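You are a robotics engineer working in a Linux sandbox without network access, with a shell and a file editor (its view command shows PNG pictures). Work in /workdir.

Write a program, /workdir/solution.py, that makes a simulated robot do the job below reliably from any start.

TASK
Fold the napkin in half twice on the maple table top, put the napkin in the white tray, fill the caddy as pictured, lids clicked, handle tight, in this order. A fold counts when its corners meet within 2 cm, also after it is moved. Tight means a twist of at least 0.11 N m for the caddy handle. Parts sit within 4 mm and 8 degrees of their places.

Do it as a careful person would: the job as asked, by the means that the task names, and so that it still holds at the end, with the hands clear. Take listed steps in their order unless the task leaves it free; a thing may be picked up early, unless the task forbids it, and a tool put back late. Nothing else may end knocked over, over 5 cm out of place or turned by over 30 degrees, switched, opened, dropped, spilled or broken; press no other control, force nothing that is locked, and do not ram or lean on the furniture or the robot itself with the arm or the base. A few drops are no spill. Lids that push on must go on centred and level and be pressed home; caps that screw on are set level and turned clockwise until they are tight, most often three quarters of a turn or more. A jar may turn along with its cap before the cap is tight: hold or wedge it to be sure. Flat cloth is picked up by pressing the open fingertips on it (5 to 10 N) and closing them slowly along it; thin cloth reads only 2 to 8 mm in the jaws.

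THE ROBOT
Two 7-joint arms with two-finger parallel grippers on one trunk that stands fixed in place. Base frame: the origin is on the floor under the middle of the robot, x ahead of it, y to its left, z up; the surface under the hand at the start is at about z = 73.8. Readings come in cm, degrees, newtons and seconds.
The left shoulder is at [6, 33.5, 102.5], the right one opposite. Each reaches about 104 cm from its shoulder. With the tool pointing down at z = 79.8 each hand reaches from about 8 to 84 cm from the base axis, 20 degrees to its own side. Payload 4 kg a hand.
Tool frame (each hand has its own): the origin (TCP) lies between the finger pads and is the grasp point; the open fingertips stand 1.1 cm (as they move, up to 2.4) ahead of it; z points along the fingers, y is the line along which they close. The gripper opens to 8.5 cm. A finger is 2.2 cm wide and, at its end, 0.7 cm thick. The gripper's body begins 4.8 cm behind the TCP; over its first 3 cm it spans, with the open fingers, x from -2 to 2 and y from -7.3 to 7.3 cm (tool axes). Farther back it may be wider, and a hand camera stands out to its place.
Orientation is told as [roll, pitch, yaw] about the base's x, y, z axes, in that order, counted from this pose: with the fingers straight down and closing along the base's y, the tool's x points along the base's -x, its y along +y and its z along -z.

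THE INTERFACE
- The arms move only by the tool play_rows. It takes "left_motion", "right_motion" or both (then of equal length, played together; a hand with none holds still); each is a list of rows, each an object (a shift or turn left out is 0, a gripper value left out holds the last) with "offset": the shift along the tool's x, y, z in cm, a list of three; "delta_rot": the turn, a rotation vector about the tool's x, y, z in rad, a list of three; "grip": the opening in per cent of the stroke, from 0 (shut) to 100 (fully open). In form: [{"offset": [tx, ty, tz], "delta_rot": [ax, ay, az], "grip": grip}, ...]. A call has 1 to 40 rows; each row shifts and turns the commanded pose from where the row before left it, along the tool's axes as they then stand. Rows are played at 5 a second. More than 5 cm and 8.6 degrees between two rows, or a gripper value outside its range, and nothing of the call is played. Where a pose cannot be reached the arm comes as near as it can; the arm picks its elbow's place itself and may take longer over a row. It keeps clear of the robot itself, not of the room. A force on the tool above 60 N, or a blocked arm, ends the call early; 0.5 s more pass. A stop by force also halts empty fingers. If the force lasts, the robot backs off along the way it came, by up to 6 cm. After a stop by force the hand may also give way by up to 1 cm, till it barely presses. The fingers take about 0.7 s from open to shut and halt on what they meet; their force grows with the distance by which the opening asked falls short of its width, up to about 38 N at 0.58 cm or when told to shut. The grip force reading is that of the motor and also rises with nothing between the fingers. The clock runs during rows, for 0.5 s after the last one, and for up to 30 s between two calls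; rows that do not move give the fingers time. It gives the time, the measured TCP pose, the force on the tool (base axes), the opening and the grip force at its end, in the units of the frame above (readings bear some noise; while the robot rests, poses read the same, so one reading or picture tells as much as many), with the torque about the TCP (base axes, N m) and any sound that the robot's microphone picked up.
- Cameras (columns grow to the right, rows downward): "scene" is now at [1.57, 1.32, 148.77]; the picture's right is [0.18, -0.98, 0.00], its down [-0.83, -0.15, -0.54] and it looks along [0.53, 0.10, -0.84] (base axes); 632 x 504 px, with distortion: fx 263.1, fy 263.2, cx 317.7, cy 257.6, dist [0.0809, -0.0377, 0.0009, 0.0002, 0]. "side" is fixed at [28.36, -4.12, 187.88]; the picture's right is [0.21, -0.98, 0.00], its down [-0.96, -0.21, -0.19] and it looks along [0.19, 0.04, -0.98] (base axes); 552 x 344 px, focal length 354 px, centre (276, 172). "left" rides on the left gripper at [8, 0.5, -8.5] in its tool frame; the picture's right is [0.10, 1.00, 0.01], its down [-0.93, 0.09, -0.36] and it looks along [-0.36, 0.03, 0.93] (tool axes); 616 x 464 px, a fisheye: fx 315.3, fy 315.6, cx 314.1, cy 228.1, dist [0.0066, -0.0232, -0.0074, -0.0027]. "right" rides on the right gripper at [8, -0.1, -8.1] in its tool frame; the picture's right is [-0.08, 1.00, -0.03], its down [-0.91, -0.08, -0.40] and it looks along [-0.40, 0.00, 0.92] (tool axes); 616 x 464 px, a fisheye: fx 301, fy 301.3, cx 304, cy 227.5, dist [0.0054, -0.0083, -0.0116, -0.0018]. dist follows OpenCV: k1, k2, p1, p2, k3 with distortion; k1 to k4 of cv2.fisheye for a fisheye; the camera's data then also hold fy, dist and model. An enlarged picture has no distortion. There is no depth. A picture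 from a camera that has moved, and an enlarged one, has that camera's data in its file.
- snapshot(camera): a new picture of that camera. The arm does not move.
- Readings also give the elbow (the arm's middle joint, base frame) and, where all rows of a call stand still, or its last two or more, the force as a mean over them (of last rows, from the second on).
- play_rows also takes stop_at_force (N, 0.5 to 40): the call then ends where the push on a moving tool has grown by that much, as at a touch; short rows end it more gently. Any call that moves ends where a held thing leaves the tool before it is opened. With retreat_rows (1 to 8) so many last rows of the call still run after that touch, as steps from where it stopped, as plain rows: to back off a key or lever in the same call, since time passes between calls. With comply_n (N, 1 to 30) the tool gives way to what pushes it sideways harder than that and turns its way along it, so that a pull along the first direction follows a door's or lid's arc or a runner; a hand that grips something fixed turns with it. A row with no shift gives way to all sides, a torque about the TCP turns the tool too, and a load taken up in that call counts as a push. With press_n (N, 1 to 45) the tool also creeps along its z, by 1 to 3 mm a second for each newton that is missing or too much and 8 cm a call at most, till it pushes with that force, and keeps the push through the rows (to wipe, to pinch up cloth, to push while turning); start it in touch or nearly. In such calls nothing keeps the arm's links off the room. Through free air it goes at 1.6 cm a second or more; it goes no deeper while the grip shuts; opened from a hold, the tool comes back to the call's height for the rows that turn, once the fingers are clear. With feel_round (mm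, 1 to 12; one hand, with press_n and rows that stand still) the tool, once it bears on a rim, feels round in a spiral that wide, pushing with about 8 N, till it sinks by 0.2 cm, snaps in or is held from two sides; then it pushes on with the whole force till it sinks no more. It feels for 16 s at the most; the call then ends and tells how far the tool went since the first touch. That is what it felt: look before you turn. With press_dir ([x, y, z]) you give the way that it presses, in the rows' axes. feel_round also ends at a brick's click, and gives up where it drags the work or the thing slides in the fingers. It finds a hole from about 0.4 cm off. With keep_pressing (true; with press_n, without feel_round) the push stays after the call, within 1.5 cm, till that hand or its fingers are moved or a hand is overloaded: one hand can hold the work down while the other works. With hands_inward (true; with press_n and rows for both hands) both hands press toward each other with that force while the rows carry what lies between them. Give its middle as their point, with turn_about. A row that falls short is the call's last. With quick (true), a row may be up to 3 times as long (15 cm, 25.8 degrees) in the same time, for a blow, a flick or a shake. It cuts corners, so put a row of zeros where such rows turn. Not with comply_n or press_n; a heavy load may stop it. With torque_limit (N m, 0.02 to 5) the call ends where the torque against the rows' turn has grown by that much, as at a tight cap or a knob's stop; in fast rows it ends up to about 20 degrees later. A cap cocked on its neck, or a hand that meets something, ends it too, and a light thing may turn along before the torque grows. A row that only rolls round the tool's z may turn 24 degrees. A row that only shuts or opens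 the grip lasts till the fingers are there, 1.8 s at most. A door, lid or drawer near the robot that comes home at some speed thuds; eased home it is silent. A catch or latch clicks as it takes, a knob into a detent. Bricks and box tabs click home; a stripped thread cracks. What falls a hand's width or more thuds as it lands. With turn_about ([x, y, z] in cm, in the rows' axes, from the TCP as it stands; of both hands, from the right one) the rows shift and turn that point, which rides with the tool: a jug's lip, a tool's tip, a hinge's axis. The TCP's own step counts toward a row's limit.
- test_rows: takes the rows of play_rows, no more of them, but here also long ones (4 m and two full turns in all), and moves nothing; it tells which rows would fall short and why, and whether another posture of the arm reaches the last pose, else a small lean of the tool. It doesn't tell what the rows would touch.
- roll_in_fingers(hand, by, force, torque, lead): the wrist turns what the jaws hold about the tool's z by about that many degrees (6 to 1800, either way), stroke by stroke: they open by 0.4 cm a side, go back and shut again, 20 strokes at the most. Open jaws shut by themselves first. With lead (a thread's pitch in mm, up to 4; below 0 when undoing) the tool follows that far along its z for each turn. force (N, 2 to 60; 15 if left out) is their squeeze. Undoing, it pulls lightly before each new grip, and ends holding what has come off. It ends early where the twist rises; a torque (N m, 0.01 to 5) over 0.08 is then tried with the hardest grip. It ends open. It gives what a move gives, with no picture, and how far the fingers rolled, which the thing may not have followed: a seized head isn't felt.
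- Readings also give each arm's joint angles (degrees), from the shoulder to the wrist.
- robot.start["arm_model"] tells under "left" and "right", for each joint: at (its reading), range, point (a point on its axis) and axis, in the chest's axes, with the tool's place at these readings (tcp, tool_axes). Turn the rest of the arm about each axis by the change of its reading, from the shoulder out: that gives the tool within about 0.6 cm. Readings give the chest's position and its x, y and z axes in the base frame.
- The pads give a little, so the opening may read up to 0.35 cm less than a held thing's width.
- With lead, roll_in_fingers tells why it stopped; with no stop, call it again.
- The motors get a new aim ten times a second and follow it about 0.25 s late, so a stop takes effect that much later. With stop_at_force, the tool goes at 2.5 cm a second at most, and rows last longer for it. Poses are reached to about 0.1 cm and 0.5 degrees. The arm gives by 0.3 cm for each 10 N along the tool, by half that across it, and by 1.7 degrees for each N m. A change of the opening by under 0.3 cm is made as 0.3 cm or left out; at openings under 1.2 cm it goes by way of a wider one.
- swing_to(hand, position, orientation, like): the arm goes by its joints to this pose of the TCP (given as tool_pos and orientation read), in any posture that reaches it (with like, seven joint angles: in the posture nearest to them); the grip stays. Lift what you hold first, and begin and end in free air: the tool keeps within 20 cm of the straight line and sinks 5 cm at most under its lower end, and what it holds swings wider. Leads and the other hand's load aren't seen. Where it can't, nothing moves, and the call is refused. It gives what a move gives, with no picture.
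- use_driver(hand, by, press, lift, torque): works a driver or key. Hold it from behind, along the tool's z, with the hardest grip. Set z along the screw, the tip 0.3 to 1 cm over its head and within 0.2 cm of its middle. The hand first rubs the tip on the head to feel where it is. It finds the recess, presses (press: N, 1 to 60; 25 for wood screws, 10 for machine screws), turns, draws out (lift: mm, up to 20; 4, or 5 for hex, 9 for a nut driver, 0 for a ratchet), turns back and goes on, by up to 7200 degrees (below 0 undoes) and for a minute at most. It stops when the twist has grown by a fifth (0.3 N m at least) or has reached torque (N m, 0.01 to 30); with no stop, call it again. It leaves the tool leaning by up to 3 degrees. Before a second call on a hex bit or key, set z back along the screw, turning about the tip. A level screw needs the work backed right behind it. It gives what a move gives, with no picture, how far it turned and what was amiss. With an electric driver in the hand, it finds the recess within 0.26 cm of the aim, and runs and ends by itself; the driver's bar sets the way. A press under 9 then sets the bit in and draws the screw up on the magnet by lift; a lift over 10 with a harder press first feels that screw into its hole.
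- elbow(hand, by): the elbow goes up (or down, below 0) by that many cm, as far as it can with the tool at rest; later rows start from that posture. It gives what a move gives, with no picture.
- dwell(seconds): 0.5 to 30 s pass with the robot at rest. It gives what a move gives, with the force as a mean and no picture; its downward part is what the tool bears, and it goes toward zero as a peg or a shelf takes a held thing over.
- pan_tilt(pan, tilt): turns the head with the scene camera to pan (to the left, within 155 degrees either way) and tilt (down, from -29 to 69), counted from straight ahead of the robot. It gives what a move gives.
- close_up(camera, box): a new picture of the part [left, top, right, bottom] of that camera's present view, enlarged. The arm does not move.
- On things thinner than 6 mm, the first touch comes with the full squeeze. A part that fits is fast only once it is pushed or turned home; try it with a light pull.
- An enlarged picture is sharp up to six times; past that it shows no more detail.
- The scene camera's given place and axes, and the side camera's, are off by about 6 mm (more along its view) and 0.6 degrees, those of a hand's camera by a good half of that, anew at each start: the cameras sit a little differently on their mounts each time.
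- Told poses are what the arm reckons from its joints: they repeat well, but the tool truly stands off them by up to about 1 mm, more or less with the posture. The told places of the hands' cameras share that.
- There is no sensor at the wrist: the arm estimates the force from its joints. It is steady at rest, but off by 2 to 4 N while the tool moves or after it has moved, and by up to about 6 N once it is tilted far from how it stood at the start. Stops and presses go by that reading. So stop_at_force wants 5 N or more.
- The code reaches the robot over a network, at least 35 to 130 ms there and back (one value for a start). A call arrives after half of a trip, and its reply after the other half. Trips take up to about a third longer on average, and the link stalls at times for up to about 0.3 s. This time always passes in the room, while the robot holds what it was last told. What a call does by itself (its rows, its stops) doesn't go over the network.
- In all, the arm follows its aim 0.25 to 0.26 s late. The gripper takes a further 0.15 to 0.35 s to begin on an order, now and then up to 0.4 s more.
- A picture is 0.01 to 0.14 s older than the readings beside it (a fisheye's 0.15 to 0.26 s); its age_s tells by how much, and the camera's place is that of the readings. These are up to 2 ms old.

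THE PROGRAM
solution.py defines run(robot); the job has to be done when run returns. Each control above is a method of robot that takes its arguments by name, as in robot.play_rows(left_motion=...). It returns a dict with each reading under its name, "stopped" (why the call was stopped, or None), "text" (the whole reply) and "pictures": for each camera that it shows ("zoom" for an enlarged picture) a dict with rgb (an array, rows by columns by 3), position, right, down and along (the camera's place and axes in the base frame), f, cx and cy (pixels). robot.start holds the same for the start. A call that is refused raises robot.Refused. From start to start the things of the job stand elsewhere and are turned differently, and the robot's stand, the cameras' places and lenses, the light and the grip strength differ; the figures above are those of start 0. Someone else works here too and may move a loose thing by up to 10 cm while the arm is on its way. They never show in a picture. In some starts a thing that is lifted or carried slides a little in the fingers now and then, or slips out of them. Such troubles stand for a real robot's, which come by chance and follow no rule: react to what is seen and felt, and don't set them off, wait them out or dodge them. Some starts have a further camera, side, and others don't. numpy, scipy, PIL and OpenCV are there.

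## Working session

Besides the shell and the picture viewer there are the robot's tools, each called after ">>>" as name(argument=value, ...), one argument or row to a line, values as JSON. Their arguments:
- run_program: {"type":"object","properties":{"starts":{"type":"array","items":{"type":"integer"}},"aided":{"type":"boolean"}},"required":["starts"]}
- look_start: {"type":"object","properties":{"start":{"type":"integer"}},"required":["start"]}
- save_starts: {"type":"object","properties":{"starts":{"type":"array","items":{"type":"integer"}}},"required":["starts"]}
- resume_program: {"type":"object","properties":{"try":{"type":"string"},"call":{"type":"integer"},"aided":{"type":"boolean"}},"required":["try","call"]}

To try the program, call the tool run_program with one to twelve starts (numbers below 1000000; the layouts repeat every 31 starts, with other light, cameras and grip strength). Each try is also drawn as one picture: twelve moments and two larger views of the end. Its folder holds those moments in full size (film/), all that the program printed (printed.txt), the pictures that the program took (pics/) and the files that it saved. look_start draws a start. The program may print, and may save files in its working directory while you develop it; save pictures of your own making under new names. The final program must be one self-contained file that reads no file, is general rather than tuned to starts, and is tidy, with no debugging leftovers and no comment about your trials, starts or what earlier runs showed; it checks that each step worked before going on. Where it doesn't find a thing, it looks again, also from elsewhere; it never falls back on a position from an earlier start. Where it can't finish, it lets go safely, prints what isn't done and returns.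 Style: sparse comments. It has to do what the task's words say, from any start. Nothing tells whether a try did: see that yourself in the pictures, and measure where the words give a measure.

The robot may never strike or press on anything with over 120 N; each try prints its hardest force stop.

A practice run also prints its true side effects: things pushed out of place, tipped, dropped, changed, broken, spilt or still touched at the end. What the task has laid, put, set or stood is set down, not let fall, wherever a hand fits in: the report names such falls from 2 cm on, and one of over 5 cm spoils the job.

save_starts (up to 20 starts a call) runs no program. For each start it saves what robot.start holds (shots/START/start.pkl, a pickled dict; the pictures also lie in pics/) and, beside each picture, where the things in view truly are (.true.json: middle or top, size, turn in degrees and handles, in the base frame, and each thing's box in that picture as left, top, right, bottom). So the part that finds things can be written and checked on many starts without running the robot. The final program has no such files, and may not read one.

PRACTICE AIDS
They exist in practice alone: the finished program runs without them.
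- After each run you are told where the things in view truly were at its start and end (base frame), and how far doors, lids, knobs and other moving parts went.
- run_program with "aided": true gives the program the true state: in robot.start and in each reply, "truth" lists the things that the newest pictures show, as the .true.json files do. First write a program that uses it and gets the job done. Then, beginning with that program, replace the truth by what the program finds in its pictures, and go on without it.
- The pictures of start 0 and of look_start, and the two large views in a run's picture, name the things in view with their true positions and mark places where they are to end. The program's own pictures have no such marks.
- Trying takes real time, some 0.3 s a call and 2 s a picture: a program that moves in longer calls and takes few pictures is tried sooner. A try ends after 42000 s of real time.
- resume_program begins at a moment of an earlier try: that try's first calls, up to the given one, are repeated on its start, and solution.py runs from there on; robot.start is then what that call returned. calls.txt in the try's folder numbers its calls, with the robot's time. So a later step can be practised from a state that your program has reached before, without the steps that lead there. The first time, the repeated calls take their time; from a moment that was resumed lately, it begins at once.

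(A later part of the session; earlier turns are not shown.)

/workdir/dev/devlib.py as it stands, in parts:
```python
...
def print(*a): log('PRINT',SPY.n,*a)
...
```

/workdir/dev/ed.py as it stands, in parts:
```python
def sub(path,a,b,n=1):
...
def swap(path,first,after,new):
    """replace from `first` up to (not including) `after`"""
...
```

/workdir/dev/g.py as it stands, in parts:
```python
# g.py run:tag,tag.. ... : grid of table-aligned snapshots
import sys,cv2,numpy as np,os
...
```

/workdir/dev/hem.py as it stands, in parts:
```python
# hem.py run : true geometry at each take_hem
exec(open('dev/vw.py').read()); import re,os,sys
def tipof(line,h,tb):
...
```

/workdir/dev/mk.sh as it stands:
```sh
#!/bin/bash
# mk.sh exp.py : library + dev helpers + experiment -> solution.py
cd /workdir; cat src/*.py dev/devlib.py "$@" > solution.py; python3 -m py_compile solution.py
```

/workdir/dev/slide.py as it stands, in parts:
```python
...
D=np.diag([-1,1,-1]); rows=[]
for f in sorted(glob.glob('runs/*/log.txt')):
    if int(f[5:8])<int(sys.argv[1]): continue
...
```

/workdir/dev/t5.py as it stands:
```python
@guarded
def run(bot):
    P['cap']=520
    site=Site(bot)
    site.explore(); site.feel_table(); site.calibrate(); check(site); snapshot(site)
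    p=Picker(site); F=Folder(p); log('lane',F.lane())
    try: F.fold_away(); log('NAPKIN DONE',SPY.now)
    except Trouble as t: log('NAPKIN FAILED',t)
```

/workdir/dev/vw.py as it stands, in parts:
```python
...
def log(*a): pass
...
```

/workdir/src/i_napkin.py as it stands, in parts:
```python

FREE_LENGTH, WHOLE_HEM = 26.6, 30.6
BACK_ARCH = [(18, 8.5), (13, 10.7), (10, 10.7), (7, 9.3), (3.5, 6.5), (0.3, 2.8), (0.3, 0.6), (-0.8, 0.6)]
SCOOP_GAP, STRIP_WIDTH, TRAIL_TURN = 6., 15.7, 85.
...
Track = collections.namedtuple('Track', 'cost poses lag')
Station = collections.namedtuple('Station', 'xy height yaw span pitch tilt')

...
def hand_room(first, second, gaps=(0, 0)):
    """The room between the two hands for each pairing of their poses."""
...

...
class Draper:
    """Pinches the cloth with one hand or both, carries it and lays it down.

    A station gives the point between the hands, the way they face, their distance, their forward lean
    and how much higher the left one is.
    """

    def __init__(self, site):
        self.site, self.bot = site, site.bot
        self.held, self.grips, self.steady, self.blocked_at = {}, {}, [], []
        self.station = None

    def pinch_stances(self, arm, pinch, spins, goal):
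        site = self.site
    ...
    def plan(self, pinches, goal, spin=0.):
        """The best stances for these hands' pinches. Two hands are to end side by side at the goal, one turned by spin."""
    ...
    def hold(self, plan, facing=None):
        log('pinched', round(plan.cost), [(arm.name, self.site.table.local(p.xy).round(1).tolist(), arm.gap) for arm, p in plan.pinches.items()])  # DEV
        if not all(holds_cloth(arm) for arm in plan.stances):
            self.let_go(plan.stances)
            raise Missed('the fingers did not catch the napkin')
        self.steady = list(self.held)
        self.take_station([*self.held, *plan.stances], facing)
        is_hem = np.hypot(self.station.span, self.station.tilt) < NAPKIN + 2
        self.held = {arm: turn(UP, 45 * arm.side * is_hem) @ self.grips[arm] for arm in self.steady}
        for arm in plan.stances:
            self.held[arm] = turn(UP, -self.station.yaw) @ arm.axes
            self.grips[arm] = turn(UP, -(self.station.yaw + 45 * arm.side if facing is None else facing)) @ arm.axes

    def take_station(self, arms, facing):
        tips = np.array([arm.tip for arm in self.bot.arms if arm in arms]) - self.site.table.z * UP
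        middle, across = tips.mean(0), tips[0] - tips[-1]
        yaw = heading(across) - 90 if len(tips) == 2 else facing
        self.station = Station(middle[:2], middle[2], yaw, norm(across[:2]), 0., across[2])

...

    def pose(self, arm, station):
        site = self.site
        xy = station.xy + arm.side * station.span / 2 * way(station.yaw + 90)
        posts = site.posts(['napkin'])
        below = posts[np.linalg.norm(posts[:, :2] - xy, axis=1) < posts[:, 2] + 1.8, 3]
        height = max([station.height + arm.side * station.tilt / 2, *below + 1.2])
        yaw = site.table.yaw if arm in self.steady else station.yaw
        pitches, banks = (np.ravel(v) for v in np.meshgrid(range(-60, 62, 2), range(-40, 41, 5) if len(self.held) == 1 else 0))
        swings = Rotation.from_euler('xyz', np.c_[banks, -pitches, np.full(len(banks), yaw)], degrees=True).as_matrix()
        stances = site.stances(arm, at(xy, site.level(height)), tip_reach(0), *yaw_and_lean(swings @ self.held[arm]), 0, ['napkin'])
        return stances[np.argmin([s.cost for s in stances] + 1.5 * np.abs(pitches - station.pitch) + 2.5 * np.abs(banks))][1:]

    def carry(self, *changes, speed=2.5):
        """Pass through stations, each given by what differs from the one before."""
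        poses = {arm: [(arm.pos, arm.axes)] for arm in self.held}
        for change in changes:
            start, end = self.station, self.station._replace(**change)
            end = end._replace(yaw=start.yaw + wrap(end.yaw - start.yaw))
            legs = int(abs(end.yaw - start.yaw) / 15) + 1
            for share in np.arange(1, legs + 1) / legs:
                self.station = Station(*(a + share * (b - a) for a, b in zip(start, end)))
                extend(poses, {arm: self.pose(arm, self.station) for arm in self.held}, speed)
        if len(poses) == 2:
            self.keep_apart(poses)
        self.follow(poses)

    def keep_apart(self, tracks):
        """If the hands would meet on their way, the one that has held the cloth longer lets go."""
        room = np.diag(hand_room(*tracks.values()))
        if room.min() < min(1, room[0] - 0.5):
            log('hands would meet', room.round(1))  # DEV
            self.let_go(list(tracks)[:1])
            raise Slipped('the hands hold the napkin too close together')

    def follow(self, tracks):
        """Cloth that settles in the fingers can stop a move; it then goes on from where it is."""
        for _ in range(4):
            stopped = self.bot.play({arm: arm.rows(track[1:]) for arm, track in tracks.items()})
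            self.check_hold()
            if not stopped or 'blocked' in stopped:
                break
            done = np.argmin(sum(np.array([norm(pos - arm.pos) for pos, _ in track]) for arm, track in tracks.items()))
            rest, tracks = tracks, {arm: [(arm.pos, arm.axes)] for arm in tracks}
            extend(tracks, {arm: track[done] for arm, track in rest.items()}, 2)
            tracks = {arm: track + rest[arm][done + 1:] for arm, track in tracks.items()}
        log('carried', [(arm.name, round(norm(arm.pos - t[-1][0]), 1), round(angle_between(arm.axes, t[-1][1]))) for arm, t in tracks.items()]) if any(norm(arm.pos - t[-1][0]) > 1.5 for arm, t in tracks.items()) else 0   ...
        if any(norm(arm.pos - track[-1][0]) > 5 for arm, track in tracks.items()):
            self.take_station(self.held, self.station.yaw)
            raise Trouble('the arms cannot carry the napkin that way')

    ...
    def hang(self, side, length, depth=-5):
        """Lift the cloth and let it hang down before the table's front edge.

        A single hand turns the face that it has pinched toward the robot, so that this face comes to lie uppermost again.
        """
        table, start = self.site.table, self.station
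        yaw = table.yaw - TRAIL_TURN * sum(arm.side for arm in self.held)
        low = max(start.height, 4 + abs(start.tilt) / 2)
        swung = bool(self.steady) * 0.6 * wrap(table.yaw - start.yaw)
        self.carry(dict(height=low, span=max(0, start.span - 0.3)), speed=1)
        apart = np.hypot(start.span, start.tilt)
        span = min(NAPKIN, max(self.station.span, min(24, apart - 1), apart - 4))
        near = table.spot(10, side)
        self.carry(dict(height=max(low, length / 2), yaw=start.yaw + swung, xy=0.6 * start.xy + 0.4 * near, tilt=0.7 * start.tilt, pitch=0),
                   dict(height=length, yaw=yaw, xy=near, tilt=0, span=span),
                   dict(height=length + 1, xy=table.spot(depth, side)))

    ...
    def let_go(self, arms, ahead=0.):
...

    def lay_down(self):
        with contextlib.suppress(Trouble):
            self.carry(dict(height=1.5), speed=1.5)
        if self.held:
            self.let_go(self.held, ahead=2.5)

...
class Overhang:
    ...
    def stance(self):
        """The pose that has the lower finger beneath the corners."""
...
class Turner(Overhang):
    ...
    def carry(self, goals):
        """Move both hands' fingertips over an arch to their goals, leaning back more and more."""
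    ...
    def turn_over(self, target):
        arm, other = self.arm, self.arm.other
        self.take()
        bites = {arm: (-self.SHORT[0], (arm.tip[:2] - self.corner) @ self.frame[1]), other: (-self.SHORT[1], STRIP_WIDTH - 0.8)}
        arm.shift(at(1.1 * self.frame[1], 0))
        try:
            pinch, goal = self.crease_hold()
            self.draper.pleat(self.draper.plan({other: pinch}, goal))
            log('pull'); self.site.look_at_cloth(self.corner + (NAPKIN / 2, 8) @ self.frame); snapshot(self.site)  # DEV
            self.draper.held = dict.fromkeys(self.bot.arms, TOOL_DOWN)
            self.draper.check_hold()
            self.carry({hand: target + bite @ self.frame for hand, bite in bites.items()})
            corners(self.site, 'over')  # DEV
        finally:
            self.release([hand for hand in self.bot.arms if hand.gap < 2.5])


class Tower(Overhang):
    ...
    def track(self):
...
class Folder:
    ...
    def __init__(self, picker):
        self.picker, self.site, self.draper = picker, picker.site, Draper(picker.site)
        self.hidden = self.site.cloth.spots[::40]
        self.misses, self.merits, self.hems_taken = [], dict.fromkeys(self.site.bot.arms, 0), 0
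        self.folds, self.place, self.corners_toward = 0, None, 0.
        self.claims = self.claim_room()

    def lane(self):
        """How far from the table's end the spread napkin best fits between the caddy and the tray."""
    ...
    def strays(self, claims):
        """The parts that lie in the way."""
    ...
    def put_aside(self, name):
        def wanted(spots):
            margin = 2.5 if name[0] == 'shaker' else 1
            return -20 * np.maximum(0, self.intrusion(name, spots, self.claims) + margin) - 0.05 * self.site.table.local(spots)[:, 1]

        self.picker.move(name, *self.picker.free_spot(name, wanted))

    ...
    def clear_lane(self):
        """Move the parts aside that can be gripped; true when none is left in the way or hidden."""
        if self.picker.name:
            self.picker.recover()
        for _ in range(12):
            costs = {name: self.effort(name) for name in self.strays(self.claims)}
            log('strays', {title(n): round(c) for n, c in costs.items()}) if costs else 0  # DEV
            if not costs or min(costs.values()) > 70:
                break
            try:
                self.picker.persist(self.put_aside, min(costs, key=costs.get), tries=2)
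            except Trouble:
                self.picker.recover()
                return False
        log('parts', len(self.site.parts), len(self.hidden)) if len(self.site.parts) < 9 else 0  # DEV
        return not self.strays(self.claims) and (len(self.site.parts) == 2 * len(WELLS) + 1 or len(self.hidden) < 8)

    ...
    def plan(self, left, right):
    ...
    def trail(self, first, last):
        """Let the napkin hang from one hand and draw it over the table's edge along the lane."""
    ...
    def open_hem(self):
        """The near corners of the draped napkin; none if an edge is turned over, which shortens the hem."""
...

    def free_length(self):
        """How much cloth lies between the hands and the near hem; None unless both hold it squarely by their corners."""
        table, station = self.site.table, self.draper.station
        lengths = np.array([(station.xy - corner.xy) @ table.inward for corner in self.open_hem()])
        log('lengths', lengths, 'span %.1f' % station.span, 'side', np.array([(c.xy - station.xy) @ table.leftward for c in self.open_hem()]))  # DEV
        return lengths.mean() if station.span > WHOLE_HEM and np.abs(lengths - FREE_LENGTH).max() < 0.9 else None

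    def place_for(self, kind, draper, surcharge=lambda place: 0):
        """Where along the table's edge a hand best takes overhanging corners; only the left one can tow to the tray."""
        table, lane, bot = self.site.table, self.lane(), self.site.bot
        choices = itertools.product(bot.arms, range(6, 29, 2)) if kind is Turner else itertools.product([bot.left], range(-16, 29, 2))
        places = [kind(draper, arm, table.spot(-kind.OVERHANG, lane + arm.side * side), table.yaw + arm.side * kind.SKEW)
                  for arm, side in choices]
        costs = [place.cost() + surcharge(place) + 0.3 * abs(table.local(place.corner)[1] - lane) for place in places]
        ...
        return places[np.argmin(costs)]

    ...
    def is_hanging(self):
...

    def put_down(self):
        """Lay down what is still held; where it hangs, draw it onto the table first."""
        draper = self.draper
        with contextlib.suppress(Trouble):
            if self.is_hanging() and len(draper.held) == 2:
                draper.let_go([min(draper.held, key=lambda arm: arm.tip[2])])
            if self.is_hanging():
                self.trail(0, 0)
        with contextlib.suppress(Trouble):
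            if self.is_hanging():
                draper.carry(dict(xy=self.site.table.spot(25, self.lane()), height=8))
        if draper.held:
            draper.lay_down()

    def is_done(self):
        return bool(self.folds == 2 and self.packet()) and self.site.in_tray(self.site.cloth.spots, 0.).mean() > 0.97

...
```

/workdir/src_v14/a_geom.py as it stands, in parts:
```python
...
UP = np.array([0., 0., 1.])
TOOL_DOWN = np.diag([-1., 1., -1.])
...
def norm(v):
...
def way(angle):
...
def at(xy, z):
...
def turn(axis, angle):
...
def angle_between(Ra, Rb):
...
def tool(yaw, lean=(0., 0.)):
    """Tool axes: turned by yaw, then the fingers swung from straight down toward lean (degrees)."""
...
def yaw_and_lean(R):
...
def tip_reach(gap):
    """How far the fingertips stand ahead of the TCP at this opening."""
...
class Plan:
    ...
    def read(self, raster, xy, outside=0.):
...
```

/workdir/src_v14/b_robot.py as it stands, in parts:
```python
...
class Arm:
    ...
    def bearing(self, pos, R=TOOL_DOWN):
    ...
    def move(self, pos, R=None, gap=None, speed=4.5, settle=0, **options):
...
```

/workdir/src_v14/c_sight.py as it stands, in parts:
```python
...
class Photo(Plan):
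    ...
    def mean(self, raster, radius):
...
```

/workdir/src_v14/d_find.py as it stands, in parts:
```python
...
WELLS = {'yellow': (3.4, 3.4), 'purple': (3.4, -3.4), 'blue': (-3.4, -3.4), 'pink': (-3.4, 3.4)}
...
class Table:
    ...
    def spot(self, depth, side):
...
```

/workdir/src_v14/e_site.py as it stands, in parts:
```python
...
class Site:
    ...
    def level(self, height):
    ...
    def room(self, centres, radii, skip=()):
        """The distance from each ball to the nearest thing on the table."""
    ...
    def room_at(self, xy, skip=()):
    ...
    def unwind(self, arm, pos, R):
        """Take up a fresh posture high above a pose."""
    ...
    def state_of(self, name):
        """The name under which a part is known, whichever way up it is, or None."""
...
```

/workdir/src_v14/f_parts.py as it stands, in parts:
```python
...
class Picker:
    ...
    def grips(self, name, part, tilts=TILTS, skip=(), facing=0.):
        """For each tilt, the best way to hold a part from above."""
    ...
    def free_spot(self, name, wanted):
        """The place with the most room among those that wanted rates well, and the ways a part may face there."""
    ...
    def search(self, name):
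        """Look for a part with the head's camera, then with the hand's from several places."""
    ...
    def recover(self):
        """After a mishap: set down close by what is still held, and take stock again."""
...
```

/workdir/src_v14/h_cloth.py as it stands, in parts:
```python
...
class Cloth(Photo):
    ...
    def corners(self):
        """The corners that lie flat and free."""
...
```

```bash
cd /workdir && dev/l.sh 138_start1 35 46 200; ls runs/138_start1/pics | head -50 | tr '\n' ' '; cat dev/pm.py; sed -n 1,235p src/e_site.py
```

```text
#35  t83.1 R [43.18,-9.64,83.42] [0.0,-0.2,-140.0] F[-0.8,1.1,0.9] g5.29 j[0,45,-52,104,43,54,-31] 
#37  t84.0 R [43.22,-9.7,80.95] [0.1,-0.1,-140.0] F[0.2,-0.1,-0.8] g5.29 j[1,47,-49,105,46,50,-32] 
#38 {'stop_at_force': 8} t86.5 R [43.15,-9.73,76.42] [0.1,-0.1,-140.0] F[0.6,0.2,-0.9] g5.29 j[4,51,-44,107,50,44,-36] 
#39  t88.2 R [43.14,-9.72,76.45] [-0.1,0.2,-140.0] F[1.4,0.3,-0.5] g3.88 j[4,50,-44,107,50,44,-36] 
#41  t92.3 R [58.74,-40.51,83.49] [-0.1,0.5,-176.1] F[1.5,-1.2,-0.3] g3.93 j[-32,50,-43,85,37,60,-16] 
#42 {'stop_at_force': 10} t95.4 R [58.82,-40.57,77.99] [-0.2,0.5,-176.1] F[2.5,-1.2,0.0] g3.93 j[-31,55,-40,87,41,54,-19] 
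#43 {'stop_at_force': 6} t97.8 R [58.84,-40.77,76.5] [0.5,0.0,-176.1] F[0.8,-0.2,1.6] g1.36 j[-30,56,-39,87,42,52,-19] stopped in row 7 (right hand): the held thing left the tool; the commanded pose i
#44  t99.2 R [58.85,-40.89,76.34] [0.4,0.0,-176.1] F[0.9,-2.0,-0.8] g5.0 j[-30,56,-39,86,42,52,-19] 
#45  t100.3 R [58.82,-40.89,82.3] [0.4,0.1,-176.2] F[1.6,-1.0,-1.8] g5.0 j[-31,51,-41,85,38,59,-16] 
strays {'pink lid': 0}
#46  t103.1 R [56.25,-18.14,83.46] [0.2,0.1,-160.3] F[0.7,-2.2,-0.4] g5.29 j[-8,50,-45,86,39,60,-27] 
000_left.json 000_left.png 000_right.json 000_right.png 000_scene.json 000_scene.png 000_side.json 000_side.png 004_scene.json 004_scene.png 005_zoom.json 005_zoom.png 006_zoom.json 006_zoom.png 007_zoom.json 007_zoom.png 008_zoom.json 008_zoom.png 009_zoom.json 009_zoom.png 010_zoom.json 010_zoom.png 011_zoom.json 011_zoom.png 012_zoom.json 012_zoom.png 020_right.json 020_right.png 023_right.json 023_right.png 026_right.json 026_right.png 028_right.json 028_right.png 031_right.json 031_right.png 036_right.json 036_right.png 045_right.json 045_right.png 050_right.json 050_right.png 059_right.json 059_right.png 064_right.json 064_right.png 081_zoom.json 081_zoom.png 083_zoom.json 083_zoom.png # pm.py run from to [cols]: montage of the program's pictures
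import cv2,glob,numpy as np,sys
run,a,b=sys.argv[1],int(sys.argv[2]),int(sys.argv[3]); c=int(sys.argv[4]) if len(sys.argv)>4 else 3; pat=sys.argv[5] if len(sys.argv)>5 else ''
fs=[f for f in sorted(glob.glob(f'/workdir/runs/{run}/pics/*_*{pat}*png')) if a<=int(f.split('/')[-1].split('_')[0])<=b]
w=1260//c
ims=[cv2.resize(cv2.imread(f),(w,w*4//5),interpolation=cv2.INTER_AREA) for f in fs]
for f,i in zip(fs,ims): cv2.putText(i,f.split('/')[-1],(5,15),0,0.5,(0,0,255),1)
while len(ims)%c: ims.append(ims[0]*0)
cv2.imwrite('/workdir/pics/m.png',np.vstack([np.hstack(ims[i:i+c]) for i in range(0,len(ims),c)]))


ROUGH_TABLE_HEIGHT = 74.
STAND_FRONT = 17.
HANDLE, LYING_HANDLE = ('handle', 'wooden'), ('lying handle', 'wooden')
FINDERS = {'shaker': find_shakers, 'lid': find_lids}

Stance = collections.namedtuple('Stance', 'cost pos axes')

# A part's mark is the point on it that the pictures give; tipped is what a quarter turn makes of it.
Kind = collections.namedtuple('Kind', 'radius height length mark tipped')
KINDS = {'shaker': Kind(SHAKER_RADIUS, SHAKER_HEIGHT, 0, SHAKER_HEIGHT, None),
         'lid': Kind(LID_RADIUS, LID_HEIGHT, 0, LID_HEIGHT, None),
         'handle': Kind(HANDLE_RADIUS, HANDLE_LENGTH, 0, HANDLE_LENGTH, None),
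         'lying shaker': Kind(SHAKER_RADIUS, 2 * SHAKER_RADIUS, SHAKER_HEIGHT, SHAKER_RADIUS, 'shaker'),
         'lying lid': Kind(LID_RADIUS, 2 * LID_RADIUS, LID_HEIGHT, LID_RADIUS, 'lid'),
         'lying handle': Kind(HANDLE_RADIUS, 2 * HANDLE_RADIUS, HANDLE_LENGTH, HANDLE_RADIUS, 'handle'),
         'upturned lid': Kind(LID_RADIUS, LID_HEIGHT, 0, LID_HEIGHT, 'lying lid')}


def hand_balls(gap):
    """The hand as balls in the tool frame: x, y, z and radius."""
    reach, pad = tip_reach(gap), gap / 2
    finger = [(x, pad + 0.4 + 0.1 * z, reach - z, 0.45) for x in (-0.7, 0.7) for z in (0.45, 1.3, 2.2)]
    finger += [(0, pad + 0.8, reach - 3.4, 1.1), (0, pad + 1.5, reach - 5.2, 1.6), (0, 3.2 + pad / 2, -6.3, 2.)]
    half = np.array(finger + [(0, 1.6, -6.6, 2.)])
    body = [(0, 0, -12, 4.3), (0, 0, -18, 4.8), (0, 0, -24, 4.8), (0, 0, -30, 5.5), (-4.8, 0, -12.5, 2.2)]
    camera = [(8.6, 0, -9.7, 2.2), (6, 0, -12, 1.5), (5.5, 0, -18, 4.2), (5.8, 2.9, -16.3, 2.3), (5.8, -2.9, -16.3, 2.3)]
    return np.vstack([half, half * [1, -1, 1, 1], body, camera])


def part_posts(name, part):
    kind = KINDS[name[0]]
    end = max(0, kind.length / 2 - 1.2)
    return [(*(part.xy + s * way(part.yaw)), kind.radius + 0.3 * bool(s), part.foot + kind.height) for s in {-end, 0, end}]


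def tilted(yaws, tilts):
    """All these yaws with all these leans about the line along which the fingers close."""
    yaws, tilts = (np.ravel(v).astype(float) for v in np.meshgrid(yaws, tilts))
    return yaws, (way(yaws) * tilts).T


class Site:
    """What stands where on the table, and how the hands get about between it."""

    def __init__(self, bot):
        self.bot = bot
        self.ahead = bot.state['head pan, tilt'][0]
        self.table = self.caddy = self.tray = self.cloth = self.scene = self.arm = self.stood_at = None
        self.heap, self.refuted = [], []
        self.parts = {}
        self.fitted = {}

    def level(self, height):
        return self.table.z + height

    def well(self, colour):
        return self.caddy.xy + spun(WELLS[colour], self.caddy.yaw)

    def in_tray(self, xy, margin):
        return np.abs((xy - self.tray.xy) @ way(self.tray.yaw + np.array([0, 90]))).max(-1) < TRAY_HALF + margin

    def posts(self, skip=()):
        """Everything on the table as upright cylinders: x, y, radius and height."""
        posts = [post for name, part in self.parts.items() if name not in skip for post in part_posts(name, part)]
        posts += [(*(self.caddy.xy if name == HANDLE else self.well(name[1])), KINDS[name[0]].radius, top)
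                  for name, top in self.fitted.items() if name not in skip]
        if 'caddy' not in skip:
            posts += [(*(self.caddy.xy + spun(offset, self.caddy.yaw)), 1.7, CADDY_HEIGHT)
                      for offset in itertools.product(np.linspace(-5.1, 5.1, 5), repeat=2)]
        if 'tray' not in skip:
            rim = Outline.square(TRAY_HALF - 0.6, 0.3, 14).placed(self.tray.xy, self.tray.yaw)
            posts += [(p.real, p.imag, 0.8, TRAY_HEIGHT) for p in rim.points]
        if 'napkin' not in skip:
            posts += self.heap
        return np.reshape(posts, (-1, 4))

    def room(self, centres, radii, skip=()):
        """The distance from each ball to the nearest thing on the table."""
        heights = centres[..., 2] - self.table.z
        room = np.full(heights.shape, 30.)
        posts = self.posts(skip)
        flat = centres.reshape(-1, 3)[:, :2]
        posts = posts[np.all((posts[:, :2] > flat.min(0) - 10) & (posts[:, :2] < flat.max(0) + 10), axis=1)]
        for x, y, radius, top in posts:
            aside, above = np.hypot(centres[..., 0] - x, centres[..., 1] - y) - radius, heights - top
            room = np.minimum(room, np.hypot(np.maximum(aside, 0), np.maximum(above, 0))
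                              + np.minimum(np.maximum(aside, above), 0))
        for foot, yaw in self.table.boards:
            behind, across = ((centres[..., :2] - foot) @ way(yaw + a) for a in (0, 90))
            beyond = np.array([(BOARD_SLOPE * heights - behind - 0.5) * 0.89, behind - BOARD_FOOT,
                               np.abs(across) - BOARD_HALF - 0.5, heights - BOARD_HEIGHT])
            room = np.minimum(room, np.linalg.norm(np.maximum(beyond, 0), axis=0) + np.minimum(beyond.max(0), 0))
        return room - radii

    def room_at(self, xy, skip=()):
        return self.room(np.insert(np.asarray(xy, float), 2, self.table.z, axis=-1), 0., skip)

    def clearance(self, pos, axes, gap, skip=(), load=()):
        """The room that the hand and its load have at each of many poses."""
        balls = np.vstack([hand_balls(gap), *load])
        centres = pos[:, None] + np.einsum('nij,mj->nmi', axes, balls[:, :3])
        in_channel = np.clip(np.minimum(-self.table.local(centres)[..., 0], centres[..., 0] - STAND_FRONT), 0, None)
        over_table = np.hypot(np.maximum(centres[..., 2] - self.table.z, 0), in_channel) - balls[:, 3]
        over_table = np.where(balls[:, 2] < -4, over_table, 30)
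        return np.minimum(self.room(centres, balls[:, 3], skip), over_table).min(1)

    def stances(self, arm, point, depth, yaws, leans, gap, skip=(), best_lean=0.):
        """Poses that have the point this deep along the fingers, each with a cost for strain and lack of room."""
        axes = tool(yaws, leans)
        pos = point - axes[..., 2] * depth
        room = self.clearance(pos, axes, gap, skip)
        cost = (arm.strain(pos, axes, yaws) + 0.6 * np.linalg.norm(leans - best_lean, axis=1)
                + 80 * np.maximum(0, 0.5 - room) + 5 * np.maximum(0, 2 - room))
        return [Stance(*stance) for stance in zip(cost, pos, axes)]

    def stance(self, *arguments, **options):
        return min(self.stances(*arguments, **options), key=lambda stance: stance.cost)

    def route(self, arm, pos, R, gap=None, skip=(), load=()):
        """Poses that lead up, across and down to a pose; a longer way would also clear a shaker that has been moved."""
        widest, lowest = max(arm.gap, gap or 0), min(arm.pos[2], pos[2])
        if norm((pos - arm.pos)[:2]) > 6:
            balls = np.vstack([hand_balls(widest), *load])
            lowest = max(lowest, *(self.level(SHAKER_HEIGHT + 0.7) + (balls[:, 3] - balls[:, :3] @ axes[2]).max() for axes in (arm.axes, R)))
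        for z in lowest + np.arange(0, 42, 1.5):
            first = arm.within_reach(at(arm.pos, max(z, arm.pos[2])), arm.axes)
            last = arm.within_reach(at(pos, max(z, pos[2])), R)
            across = arm.detour(last, R, (first, arm.axes), 1.5)
            room = self.clearance(*map(np.array, zip(*across)), widest, skip, load)
            if room.min() > 1:
                break
        poses = arm.path(first) if norm(first - arm.pos) > 0.1 else []
        poses += poses[-1:] + arm.detour(last, R, (first, arm.axes), 3.5 if len(load) else 4.5)
        return poses + (poses[-1:] + arm.path(pos, R, start=poses[-1]) if norm(last - pos) > 0.1 else [])

    def travel(self, arm, pos, R, gap=None, skip=(), load=()):
        for _ in range(2):
            poses = self.route(arm, pos, R, gap, skip, load)
            stopped = arm.play(arm.rows(poses + poses[-1:] * 2, gap))
            if stopped and len(load):
                raise Trouble(stopped)
            if norm(arm.pos - pos) < 0.8 and angle_between(arm.axes, R) < 2.5:
                return
            blocked = norm(arm.force) > 9
            self.unwind(arm, pos, R)
            if blocked:
                break
        raise Trouble(f'the {arm.name} hand does not reach its place')

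    def unwind(self, arm, pos, R):
        """Take up a fresh posture high above a pose."""
        arm.move(arm.within_reach(at(arm.pos, max(arm.pos[2], self.level(30))), arm.axes))
        with contextlib.suppress(Trouble):
            arm.swing(arm.within_reach(at(pos, max(pos[2], self.level(34))), R), R)

    def parking(self, arm):
        bearing = arm.side * 38 + self.ahead * (1.5 if arm.side * self.ahead > 0 else 0.5)
        return at(arm.shoulder[:2] + 35 * way(bearing), ROUGH_TABLE_HEIGHT + 33), tool(bearing + 180)

    def park(self, *arms):
        """Take the hands out of the head camera's view."""
        motions = {}
        for arm in arms or self.bot.arms:
            pos, R = self.parking(arm)
            if norm(arm.pos - pos) > 2:
                motions[arm] = arm.rows(self.route(arm, pos, R) if self.tray else arm.path(pos, R))
        if motions:
            self.bot.play(motions)
        for arm in motions:
            if arm.joints[5] < 0 or arm.joints[1] < -10 or norm(arm.pos - self.parking(arm)[0]) > 5:
                self.unwind(arm, *self.parking(arm))

    def explore(self):
        """Find the table, the caddy and the tray, turning the head where they are not in view."""
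        straight = self.ahead
        for pan in (0, -30, 30, -60, 60):
            self.ahead = straight + pan
            self.park()
            self.bot.call('pan_tilt', pan=self.ahead, tilt=53)
            self.scene = view = self.bot.panorama()
            self.bot.whites['scene'] = view.white = white_of(view.rgb)
            self.table = Table(view, ROUGH_TABLE_HEIGHT)
            self.bot.wood = view.wood = self.table.wood
            if self.take_stock():
                self.arm = min(self.bot.arms, key=lambda arm: norm(self.caddy.xy - arm.shoulder[:2]) + 8 * arm.side)
                return
        raise Trouble('the caddy and the tray are not to be seen')

    def survey(self):
        self.park()
        self.scene = self.bot.panorama()
        self.take_stock()

    def take_stock(self):
        view, table = self.scene, self.table
        caddy = find_caddy(view, table.spot(28, 35), 42, self.level(CADDY_HEIGHT), table.in_view) or self.caddy
        tray = find_tray(view, table.spot(28, 70), 48, self.level(TRAY_HEIGHT), table.in_view) or self.tray
        if not (caddy and tray):
            return False
        self.caddy, self.tray = caddy, tray
        known, self.parts = self.parts, {}
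        for name, part in known.items():
            seen = name[0] not in FINDERS and part.score > 0.5 and self.sight(view, name, part.xy, 2., part.foot)
            if seen:
                self.parts[name] = part._replace(xy=seen.xy)
        self.add_sightings(view, table.spot(28, table.local(caddy.xy)[1] + 10), 42)
        self.cloth = Cloth(self, view, table.spot(24, table.local(tray.xy)[1] - 18), 44)
        self.heap = self.cloth.posts()
        return True

    def look_at_tray(self):
        view = self.bot.zoom('scene', at(self.tray.xy, self.table.z), 26)
        tray = find_tray(view, self.tray.xy, 28, self.level(TRAY_HEIGHT), self.table.in_view)
        if tray and tray.score > 0.62:
            self.tray = tray

    def look_at_cloth(self, middle, radius=22):
        self.cloth = Cloth(self, self.bot.zoom('scene', at(middle, self.table.z), radius), middle, radius + 8)
        self.heap = self.cloth.posts()
        if self.cloth.area < 20:
            raise Trouble('the napkin is not to be seen')

    def sight(self, view, name, middle, radius, foot=0., allowed=None):
        """Where a picture shows this part round about a place, or None."""
        (kind, colour), allowed = name, allowed or within(middle, radius)
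        z = self.level(foot + KINDS[kind].mark)
        if name == HANDLE:
            seen = find_upright_handle(view, middle, radius, z)
        elif kind == 'lying shaker':
            seen = find_lying_shaker(view, middle, radius, z, allowed, colour)
        elif KINDS[kind].length:
            seen = find_lying(view, middle, radius, z, allowed, LID_PROFILE if colour in HUES else HANDLE_PROFILE, colour)
        else:
```

```bash
cd /workdir && cat src/j_main.py; sed -n 235,262p src/e_site.py; cat > dev/touch.py <<'P'
# modelled room between the hands against the forces read
exec(open('dev/vw.py').read()); import re,sys
out=[]
for f in sorted(glob.glob('runs/*/log.txt')):
    if int(f[5:8])<int(sys.argv[1]): continue
    for l in open(f):
        m=re.findall(r'([LR]) (\[.*?\]) (\[.*?\]) F(\[.*?\]) g([\d.]+)',l)
        if len(m)==2 and 'press_n' not in l:
            ps=[[(np.array(eval(p)),Rotation.from_euler('xyz',eval(o),degrees=True).as_matrix()@TOOL_DOWN)] for _,p,o,_,_ in m]
            r=hand_room(*ps)[0,0]; F=min(norm(eval(x[3])) for x in m)
            if r<0.5 or F>12: out.append((round(r,1),round(F),f[5:-8].replace('_start','/')+l.split()[0]))
print(' '.join('%.1f:%dN:%s'%o for o in sorted(out)))
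P
python3 dev/touch.py 110
```

```text
def give_up(site):
    """Bring down whatever the hands still hold, and let go of it."""
    for arm in site.bot.arms:
        with contextlib.suppress(Trouble):
            if arm.gap > 0.08 and arm.reading('gripper_force') > 10:
                arm.move(at(arm.pos, min(arm.pos[2], site.level(2.5))), speed=0.5, stop_at_force=6)
                arm.grip(arm.gap + 1.5)
                arm.move(arm.within_reach(arm.pos + 8 * UP, arm.axes), speed=2)


def run(robot):
    site = Site(Bot(robot))
    to_do = ['fold the napkin twice and put it in the tray', 'fill the caddy']
    try:
        site.explore()
        site.feel_table()
        site.calibrate()
        picker = Picker(site)
        Folder(picker).fold_away()
        del to_do[0]
        Assembly(picker).build()
        print('The napkin lies folded in the tray and the caddy is filled.')
    except Exception as trouble:
        print(f'Stopped: {trouble}. Not done: {"; ".join(to_do)}.')
        give_up(site)
    with contextlib.suppress(Trouble):
        site.park()
        else:
            found = FINDERS[kind.split()[-1]](view, middle, radius + 4, z, allowed)
            seen = next((part for part in found if hue_gap(part.shade, colour) < 40), None)
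        return seen and seen._replace(foot=foot)

    def state_of(self, name):
        """The name under which a part is known, whichever way up it is, or None."""
        return next((other for other in (*self.parts, *self.fitted)
                     if other[1] == name[1] and other[0].split()[-1] == name[0].split()[-1]), None)

    def add_sightings(self, view, middle, half):
        """Note the parts in a picture that are not yet known."""
        for kind, find in FINDERS.items():
            seen = by_colour(find(view, middle, half, self.level(KINDS[kind].mark), self.unclaimed))
            self.parts.update({(kind, colour): part for colour, part in seen.items() if not self.state_of((kind, colour))})
        self.add_fallen(view, HANDLE, middle, half)

    def add_fallen(self, view, name, middle, half):
        """Look for a missing part on its side, also on top of the caddy."""
        if self.state_of(name):
            return
        lying = (f'lying {name[0].split()[-1]}', name[1])
        seen = [(lying, self.sight(view, lying, middle, half, 0., self.off_tray))]
        if name[1] in HUES or self.stood_at is not None:
            seen.append((lying, self.sight(view, lying, self.caddy.xy, CADDY_HALF, CADDY_HEIGHT, self.on_caddy)))
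        if name[1] not in HUES and self.stood_at is not None:
            seen.append((HANDLE, self.sight(view, HANDLE, self.stood_at, 12)))
        name, part = max(seen, key=lambda pair: pair[1].score if pair[1] else 0)
-2.9:16N:114/17#122 -1.9:33N:122/25#149 -1.6:6N:122/27#140 -1.5:0N:120/13#176 -1.5:1N:120/13#173 -1.5:1N:120/13#174 -1.5:1N:120/13#175 -1.3:34N:122/27#141 -1.2:3N:120/18#239 -1.1:1N:120/13#177 -1.1:1N:120/4#114 -1.1:1N:122/28#70 -1.1:1N:122/28#71 -1.1:1N:122/28#73 -1.1:2N:122/28#72 -1.0:2N:120/13#178 -0.9:1N:120/18#278 -0.9:2N:120/11#300 -0.8:2N:122/11#127 -0.6:0N:120/16#68 -0.5:1N:114/17#121 -0.5:1N:122/25#73 -0.4:1N:120/9#79 0.0:2N:120/2#89 0.1:2N:120/13#132 0.2:0N:120/13#133 0.2:2N:114/10#189 0.2:3N:120/13#116 0.3:1N:114/14#186 0.3:1N:122/28#74 0.3:2N:138/15#123 0.4:1N:114/10#244 0.4:1N:120/11#301 0.4:1N:120/16#69 0.4:1N:122/20#113 0.4:2N:120/18#240 0.4:3N:114/14#187 0.5:1N:122/11#128
```

```bash
cd /workdir && python3 - <<'P'
exec(open('dev/ed.py').read())
sub('i',"'xy height yaw span pitch tilt')","'xy height yaw span pitch tilt slant')")
sub('i','''    A station gives the point between the hands, the way they face, their distance, their forward lean
    and how much higher the left one is.
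''','''    A station gives the point between the hands, the way they face, their distance, their forward lean,
    how much higher the left one is and what share they keep of the lean with which they pinched.
''')
sub('i',"self.held, self.grips, self.steady, self.blocked_at = {}, {}, [], []","self.held, self.grips, self.leans, self.steady, self.blocked_at = {}, {}, {}, [], []")
sub('i','''        for arm in plan.stances:
            self.held[arm] = turn(UP, -self.station.yaw) @ arm.axes
            self.grips[arm] = turn(UP, -(self.station.yaw + 45 * arm.side if facing is None else facing)) @ arm.axes
''','''        self.station, self.leans = self.station._replace(slant=1.), {}
        for arm in plan.stances:
            yaw, lean = yaw_and_lean(arm.axes)
            self.leans[arm] = lean * (len(plan.stances) == 1)
            axes = tool(yaw, lean - self.leans[arm])
            self.held[arm] = turn(UP, -self.station.yaw) @ axes
            self.grips[arm] = turn(UP, -(self.station.yaw + 45 * arm.side if facing is None else facing)) @ axes
''')
sub('i',"norm(across[:2]), 0., across[2])","norm(across[:2]), 0., across[2], 0.)")
swap('i',"    def pose(self, arm, station):","    def carry(self, *changes",'''    def pose(self, arm, station):
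        """A hand's pose at a station. Hands that are close together lean apart."""
        site, outward = self.site, arm.side * way(station.yaw + 90)
        xy, posts = station.xy + station.span / 2 * outward, site.posts(['napkin'])
        below = posts[np.linalg.norm(posts[:, :2] - xy, axis=1) < posts[:, 2] + 1.8, 3]
        height = max([station.height + arm.side * station.tilt / 2, *below + 1.2])
        yaw = site.table.yaw if arm in self.steady else station.yaw
        pitches, banks = (np.ravel(v) for v in np.meshgrid(range(-60, 62, 2), range(-40, 41, 5)))
        swings = Rotation.from_euler('xyz', np.c_[banks, -pitches, np.full(len(banks), yaw)], degrees=True).as_matrix()
        yaws, leans = yaw_and_lean(swings @ self.held[arm])
        leans = leans + station.slant * self.leans.get(arm, 0)
        stances = site.stances(arm, at(xy, site.level(height)), tip_reach(0), yaws, leans, 0, ['napkin'])
        costs = [stance.cost for stance in stances] + 1.5 * np.abs(pitches - station.pitch) + 2.5 * np.abs(banks)
        if len(self.held) == 2:
            costs += 5 * np.maximum(0, np.interp(station.span, [16, 24, 30], [25, 5, -40]) + leans @ outward)
        return stances[costs.argmin()][1:]

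''')
sub('i',"if room.min() < min(1, room[0] - 0.5):","if room.min() < min(-1.1, room[0] - 0.5):")
sub('i','''        if any(norm(arm.pos - track[-1][0]) > 5 for arm, track in tracks.items()):
            self.take_station(self.held, self.station.yaw)
            raise Trouble''','''        amiss = {arm: max(norm(arm.pos - track[-1][0]), angle_between(arm.axes, track[-1][1]) / 9) for arm, track in tracks.items()}
        if max(amiss.values()) > 5:
            self.take_station(self.held, self.station.yaw)
            self.stuck = max(tracks, key=lambda arm: angle_between(arm.axes, tracks[arm][-1][1]) + 3 * amiss[arm])
            raise Trouble''')
sub('i',"        self.station = None\n","        self.station = self.stuck = None\n")
sub('i',"tilt=0.7 * start.tilt, pitch=0),\n                   dict(height=length, yaw=yaw, xy=near, tilt=0, span=span),",
 "tilt=0.7 * start.tilt,\n                        pitch=0, slant=0.5 * start.slant),\n                   dict(height=length, yaw=yaw, xy=near, tilt=0, span=span, slant=0),")
sub('i','''    def lay_down(self):
''','''    def unwind(self, side):
        """Keep the cloth in one hand only, and bring that arm into a fresh posture above the table."""
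        site = self.site
        if len(self.held) == 2:
            self.let_go([self.stuck or self.bot.right])
        for arm in self.held:
            point, facing = at(site.table.spot(8, side), site.level(40)), site.table.yaw - TRAIL_TURN * arm.side
            site.unwind(arm, point, tool(arm.bearing(point) + 180))
            self.take_station([arm], facing)
            self.held[arm], self.steady = tool(yaw_and_lean(arm.axes)[0] - facing), []

    def lay_down(self):
''')
swap('i',"    def put_down(self):","    def is_done(self):",'''    def put_down(self):
        """Lay down what is still held; where it hangs, draw it onto the table first."""
        draper = self.draper
        for attempt in range(3):
            with contextlib.suppress(Trouble):
                if self.is_hanging() and (attempt or draper.stuck or len(draper.held) == 2):
                    draper.unwind(self.lane())
                if self.is_hanging():
                    self.trail(0, 0)
        draper.stuck = None
        if draper.held:
            draper.lay_down()

''')
swap('i',"    def free_length(self):","    def place_for(",'''    def free_length(self):
        """How much cloth lies between the hands and the near hem; None unless both hold it squarely by their corners.

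        A side hem that runs over the caddy cannot be judged.
        """
        site, station = self.site, self.draper.station
        lengths = np.array([(station.xy - corner.xy) @ site.table.inward for corner, arm in zip(self.open_hem(), site.bot.arms)
                            if site.room_at(np.linspace(corner.xy, arm.tip[:2], 20), ['napkin', 'tray']).min() > 0] or [FREE_LENGTH])
        log('lengths', lengths, 'span %.1f' % station.span, 'side', np.array([(c.xy - station.xy) @ site.table.leftward for c in self.open_hem()]))  # DEV
        return lengths.mean() if station.span > WHOLE_HEM and np.abs(lengths - FREE_LENGTH).max() < 0.8 else None

''')
sub('i',"FREE_LENGTH, WHOLE_HEM = 26.6, 30.6","FREE_LENGTH, WHOLE_HEM = 26.4, 30.6")
sub('i',"(arm.tip[:2] - self.corner) @ self.frame[1]), other:","(arm.tip[:2] - self.corner) @ self.frame[1] + 0.6), other:")
sub('i',"other: (-self.SHORT[1], STRIP_WIDTH - 0.8)}","other: (-self.SHORT[1], STRIP_WIDTH - 0.2)}")
sub('i','''        if self.picker.name:
            self.picker.recover()
        for _ in range(12):''','''        if self.picker.name:
            self.picker.recover()
        while self.moved:
            with contextlib.suppress(Trouble):
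                name = self.moved.pop()
                self.site.state_of(name) or self.picker.search(name)
        if len(self.site.parts) == 2 * len(WELLS) + 1:
            self.hidden = self.hidden[:0]
        for _ in range(12):''')
sub('i',"return not self.strays(self.claims) and (len(self.site.parts) == 2 * len(WELLS) + 1 or len(self.hidden) < 8)","return not self.strays(self.claims) and len(self.hidden) < 8")
sub('i',"        self.picker.move(name, *self.picker.free_spot(name, wanted))","        self.moved.add(name)\n        self.picker.move(name, *self.picker.free_spot(name, wanted))")
sub('i',"self.hidden = self.site.cloth.spots[::40]","self.hidden, self.moved = self.site.cloth.spots[::40], set()")
P
grep -n "def yaw_and_lean" -A10 src/a_geom.py; grep -n "^def tool" -A10 src/a_geom.py; grep -n "def read" -A6 src/h_cloth.py; cat dev/fake.py | head -60
```

```text
75:def yaw_and_lean(R):
76-    aside = np.linalg.norm(R[..., :2, 2], axis=-1, keepdims=True) + 1e-12
77-    lean = R[..., :2, 2] / aside * np.degrees(np.arctan2(aside, -R[..., 2:, 2]))
78-    x, y, _ = leaning(-lean).apply(-R[..., 0]).T
79-    return np.degrees(np.arctan2(y, x)), lean
80-
81-
82-def tip_reach(gap):
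83-    """How far the fingertips stand ahead of the TCP at this opening."""
84-    return float(np.interp(gap, [0, 2.1, 3.2, 4.2, 5.3, 6.4, 8.5], [2.35, 2.34, 2.28, 2.18, 1.98, 1.71, 1.05]))
85-
70:def tool(yaw, lean=(0., 0.)):
71-    """Tool axes: turned by yaw, then the fingers swung from straight down toward lean (degrees)."""
72-    return (leaning(lean) * Rotation.from_rotvec(np.multiply.outer(np.radians(yaw), UP))).as_matrix() @ TOOL_DOWN
73-
74-
75-def yaw_and_lean(R):
76-    aside = np.linalg.norm(R[..., :2, 2], axis=-1, keepdims=True) + 1e-12
77-    lean = R[..., :2, 2] / aside * np.degrees(np.arctan2(aside, -R[..., 2:, 2]))
78-    x, y, _ = leaning(-lean).apply(-R[..., 0]).T
79-    return np.degrees(np.arctan2(y, x)), lean
80-
# offline site from the true places: fake(k)
exec(open('/workdir/dev/vw.py').read()); exec(open('/workdir/dev/truth.py').read())
class Fake2:
    Refused=KeyError
    def __init__(s,k): s.start=pickle.load(open(f'/workdir/shots/{k}/start.pkl','rb'))
def fake(k,parts=False):
    T=truth(k); site=Site(Bot(Fake2(k))); t=T['maple table top']; tb=site.table=Table.__new__(Table)
    tb.z=t['top'][2]; tb.yaw=wrap(t['yaw']+90,180); tb.inward,tb.leftward=way(tb.yaw),way(tb.yaw+90)
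    tb.corner=np.array(t['top'][:2])-tb.inward*t['size'][1]/2-tb.leftward*t['size'][0]/2; tb.boards=[]
    g=lambda n:Sighting(np.array((T[n].get('centre') or T[n]['top'])[:2]),T[n].get('yaw',0))
    site.caddy=g('sprinkle caddy'); site.tray=g([n for n in T if 'tray' in n][0])
    site.cloth=types.SimpleNamespace(spots=np.zeros((1,2)))
    site.arm=site.bot.right
    for n in T if parts else ():
        if 'shaker' in n: site.parts['lid' if 'lid' in n else 'shaker',n.split()[0]]=g(n)
        if n=='caddy handle': site.parts[LYING_HANDLE]=g(n)
    return site,Folder(Picker(site)),T
```

```bash
cd /workdir && dev/mk.sh dev/t5.py; python3 dev/g.py 138_start25:7,8,9,10,11 138_start0:4,5 138_start15:3,4,5 138_start3:6,7 138_start13:20,21 138_start5:3; grep -h "^take\|^pinched\|^NAP" runs/138_start25/log.txt | sed -n 14,30p | cut -c1-60 | tr '\n' '|'
```

```text
NAP 7 call 130 0.29|take 12 (5.4, 14, False) |pinched 4 [('left', [24.2, 50.0], 0.59)]|NAP 8 call 138 0.29|take -126 (4.7, 14, True) proper|pinched 6 [('right', [4.8, 47.1], 0.33)]|NAP 9 call 153 0.37|take -131 (4.7, 14, True) proper|pinched 2 [('left', [12.2, 56.9], 0.77)]|NAP 10 call 170 0.39|take -126 (4.7, 14, True) proper|pinched 1 [('left', [8.5, 49.2], 0.68)]|NAP 11 call 188 0.27|take -75 (4.7, 14, True) proper|pinched 1 [('left', [15.7, 49.8], 0.4)]|NAP 12 call 207 0.18|take 45 (5.6, 14, False) |
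```

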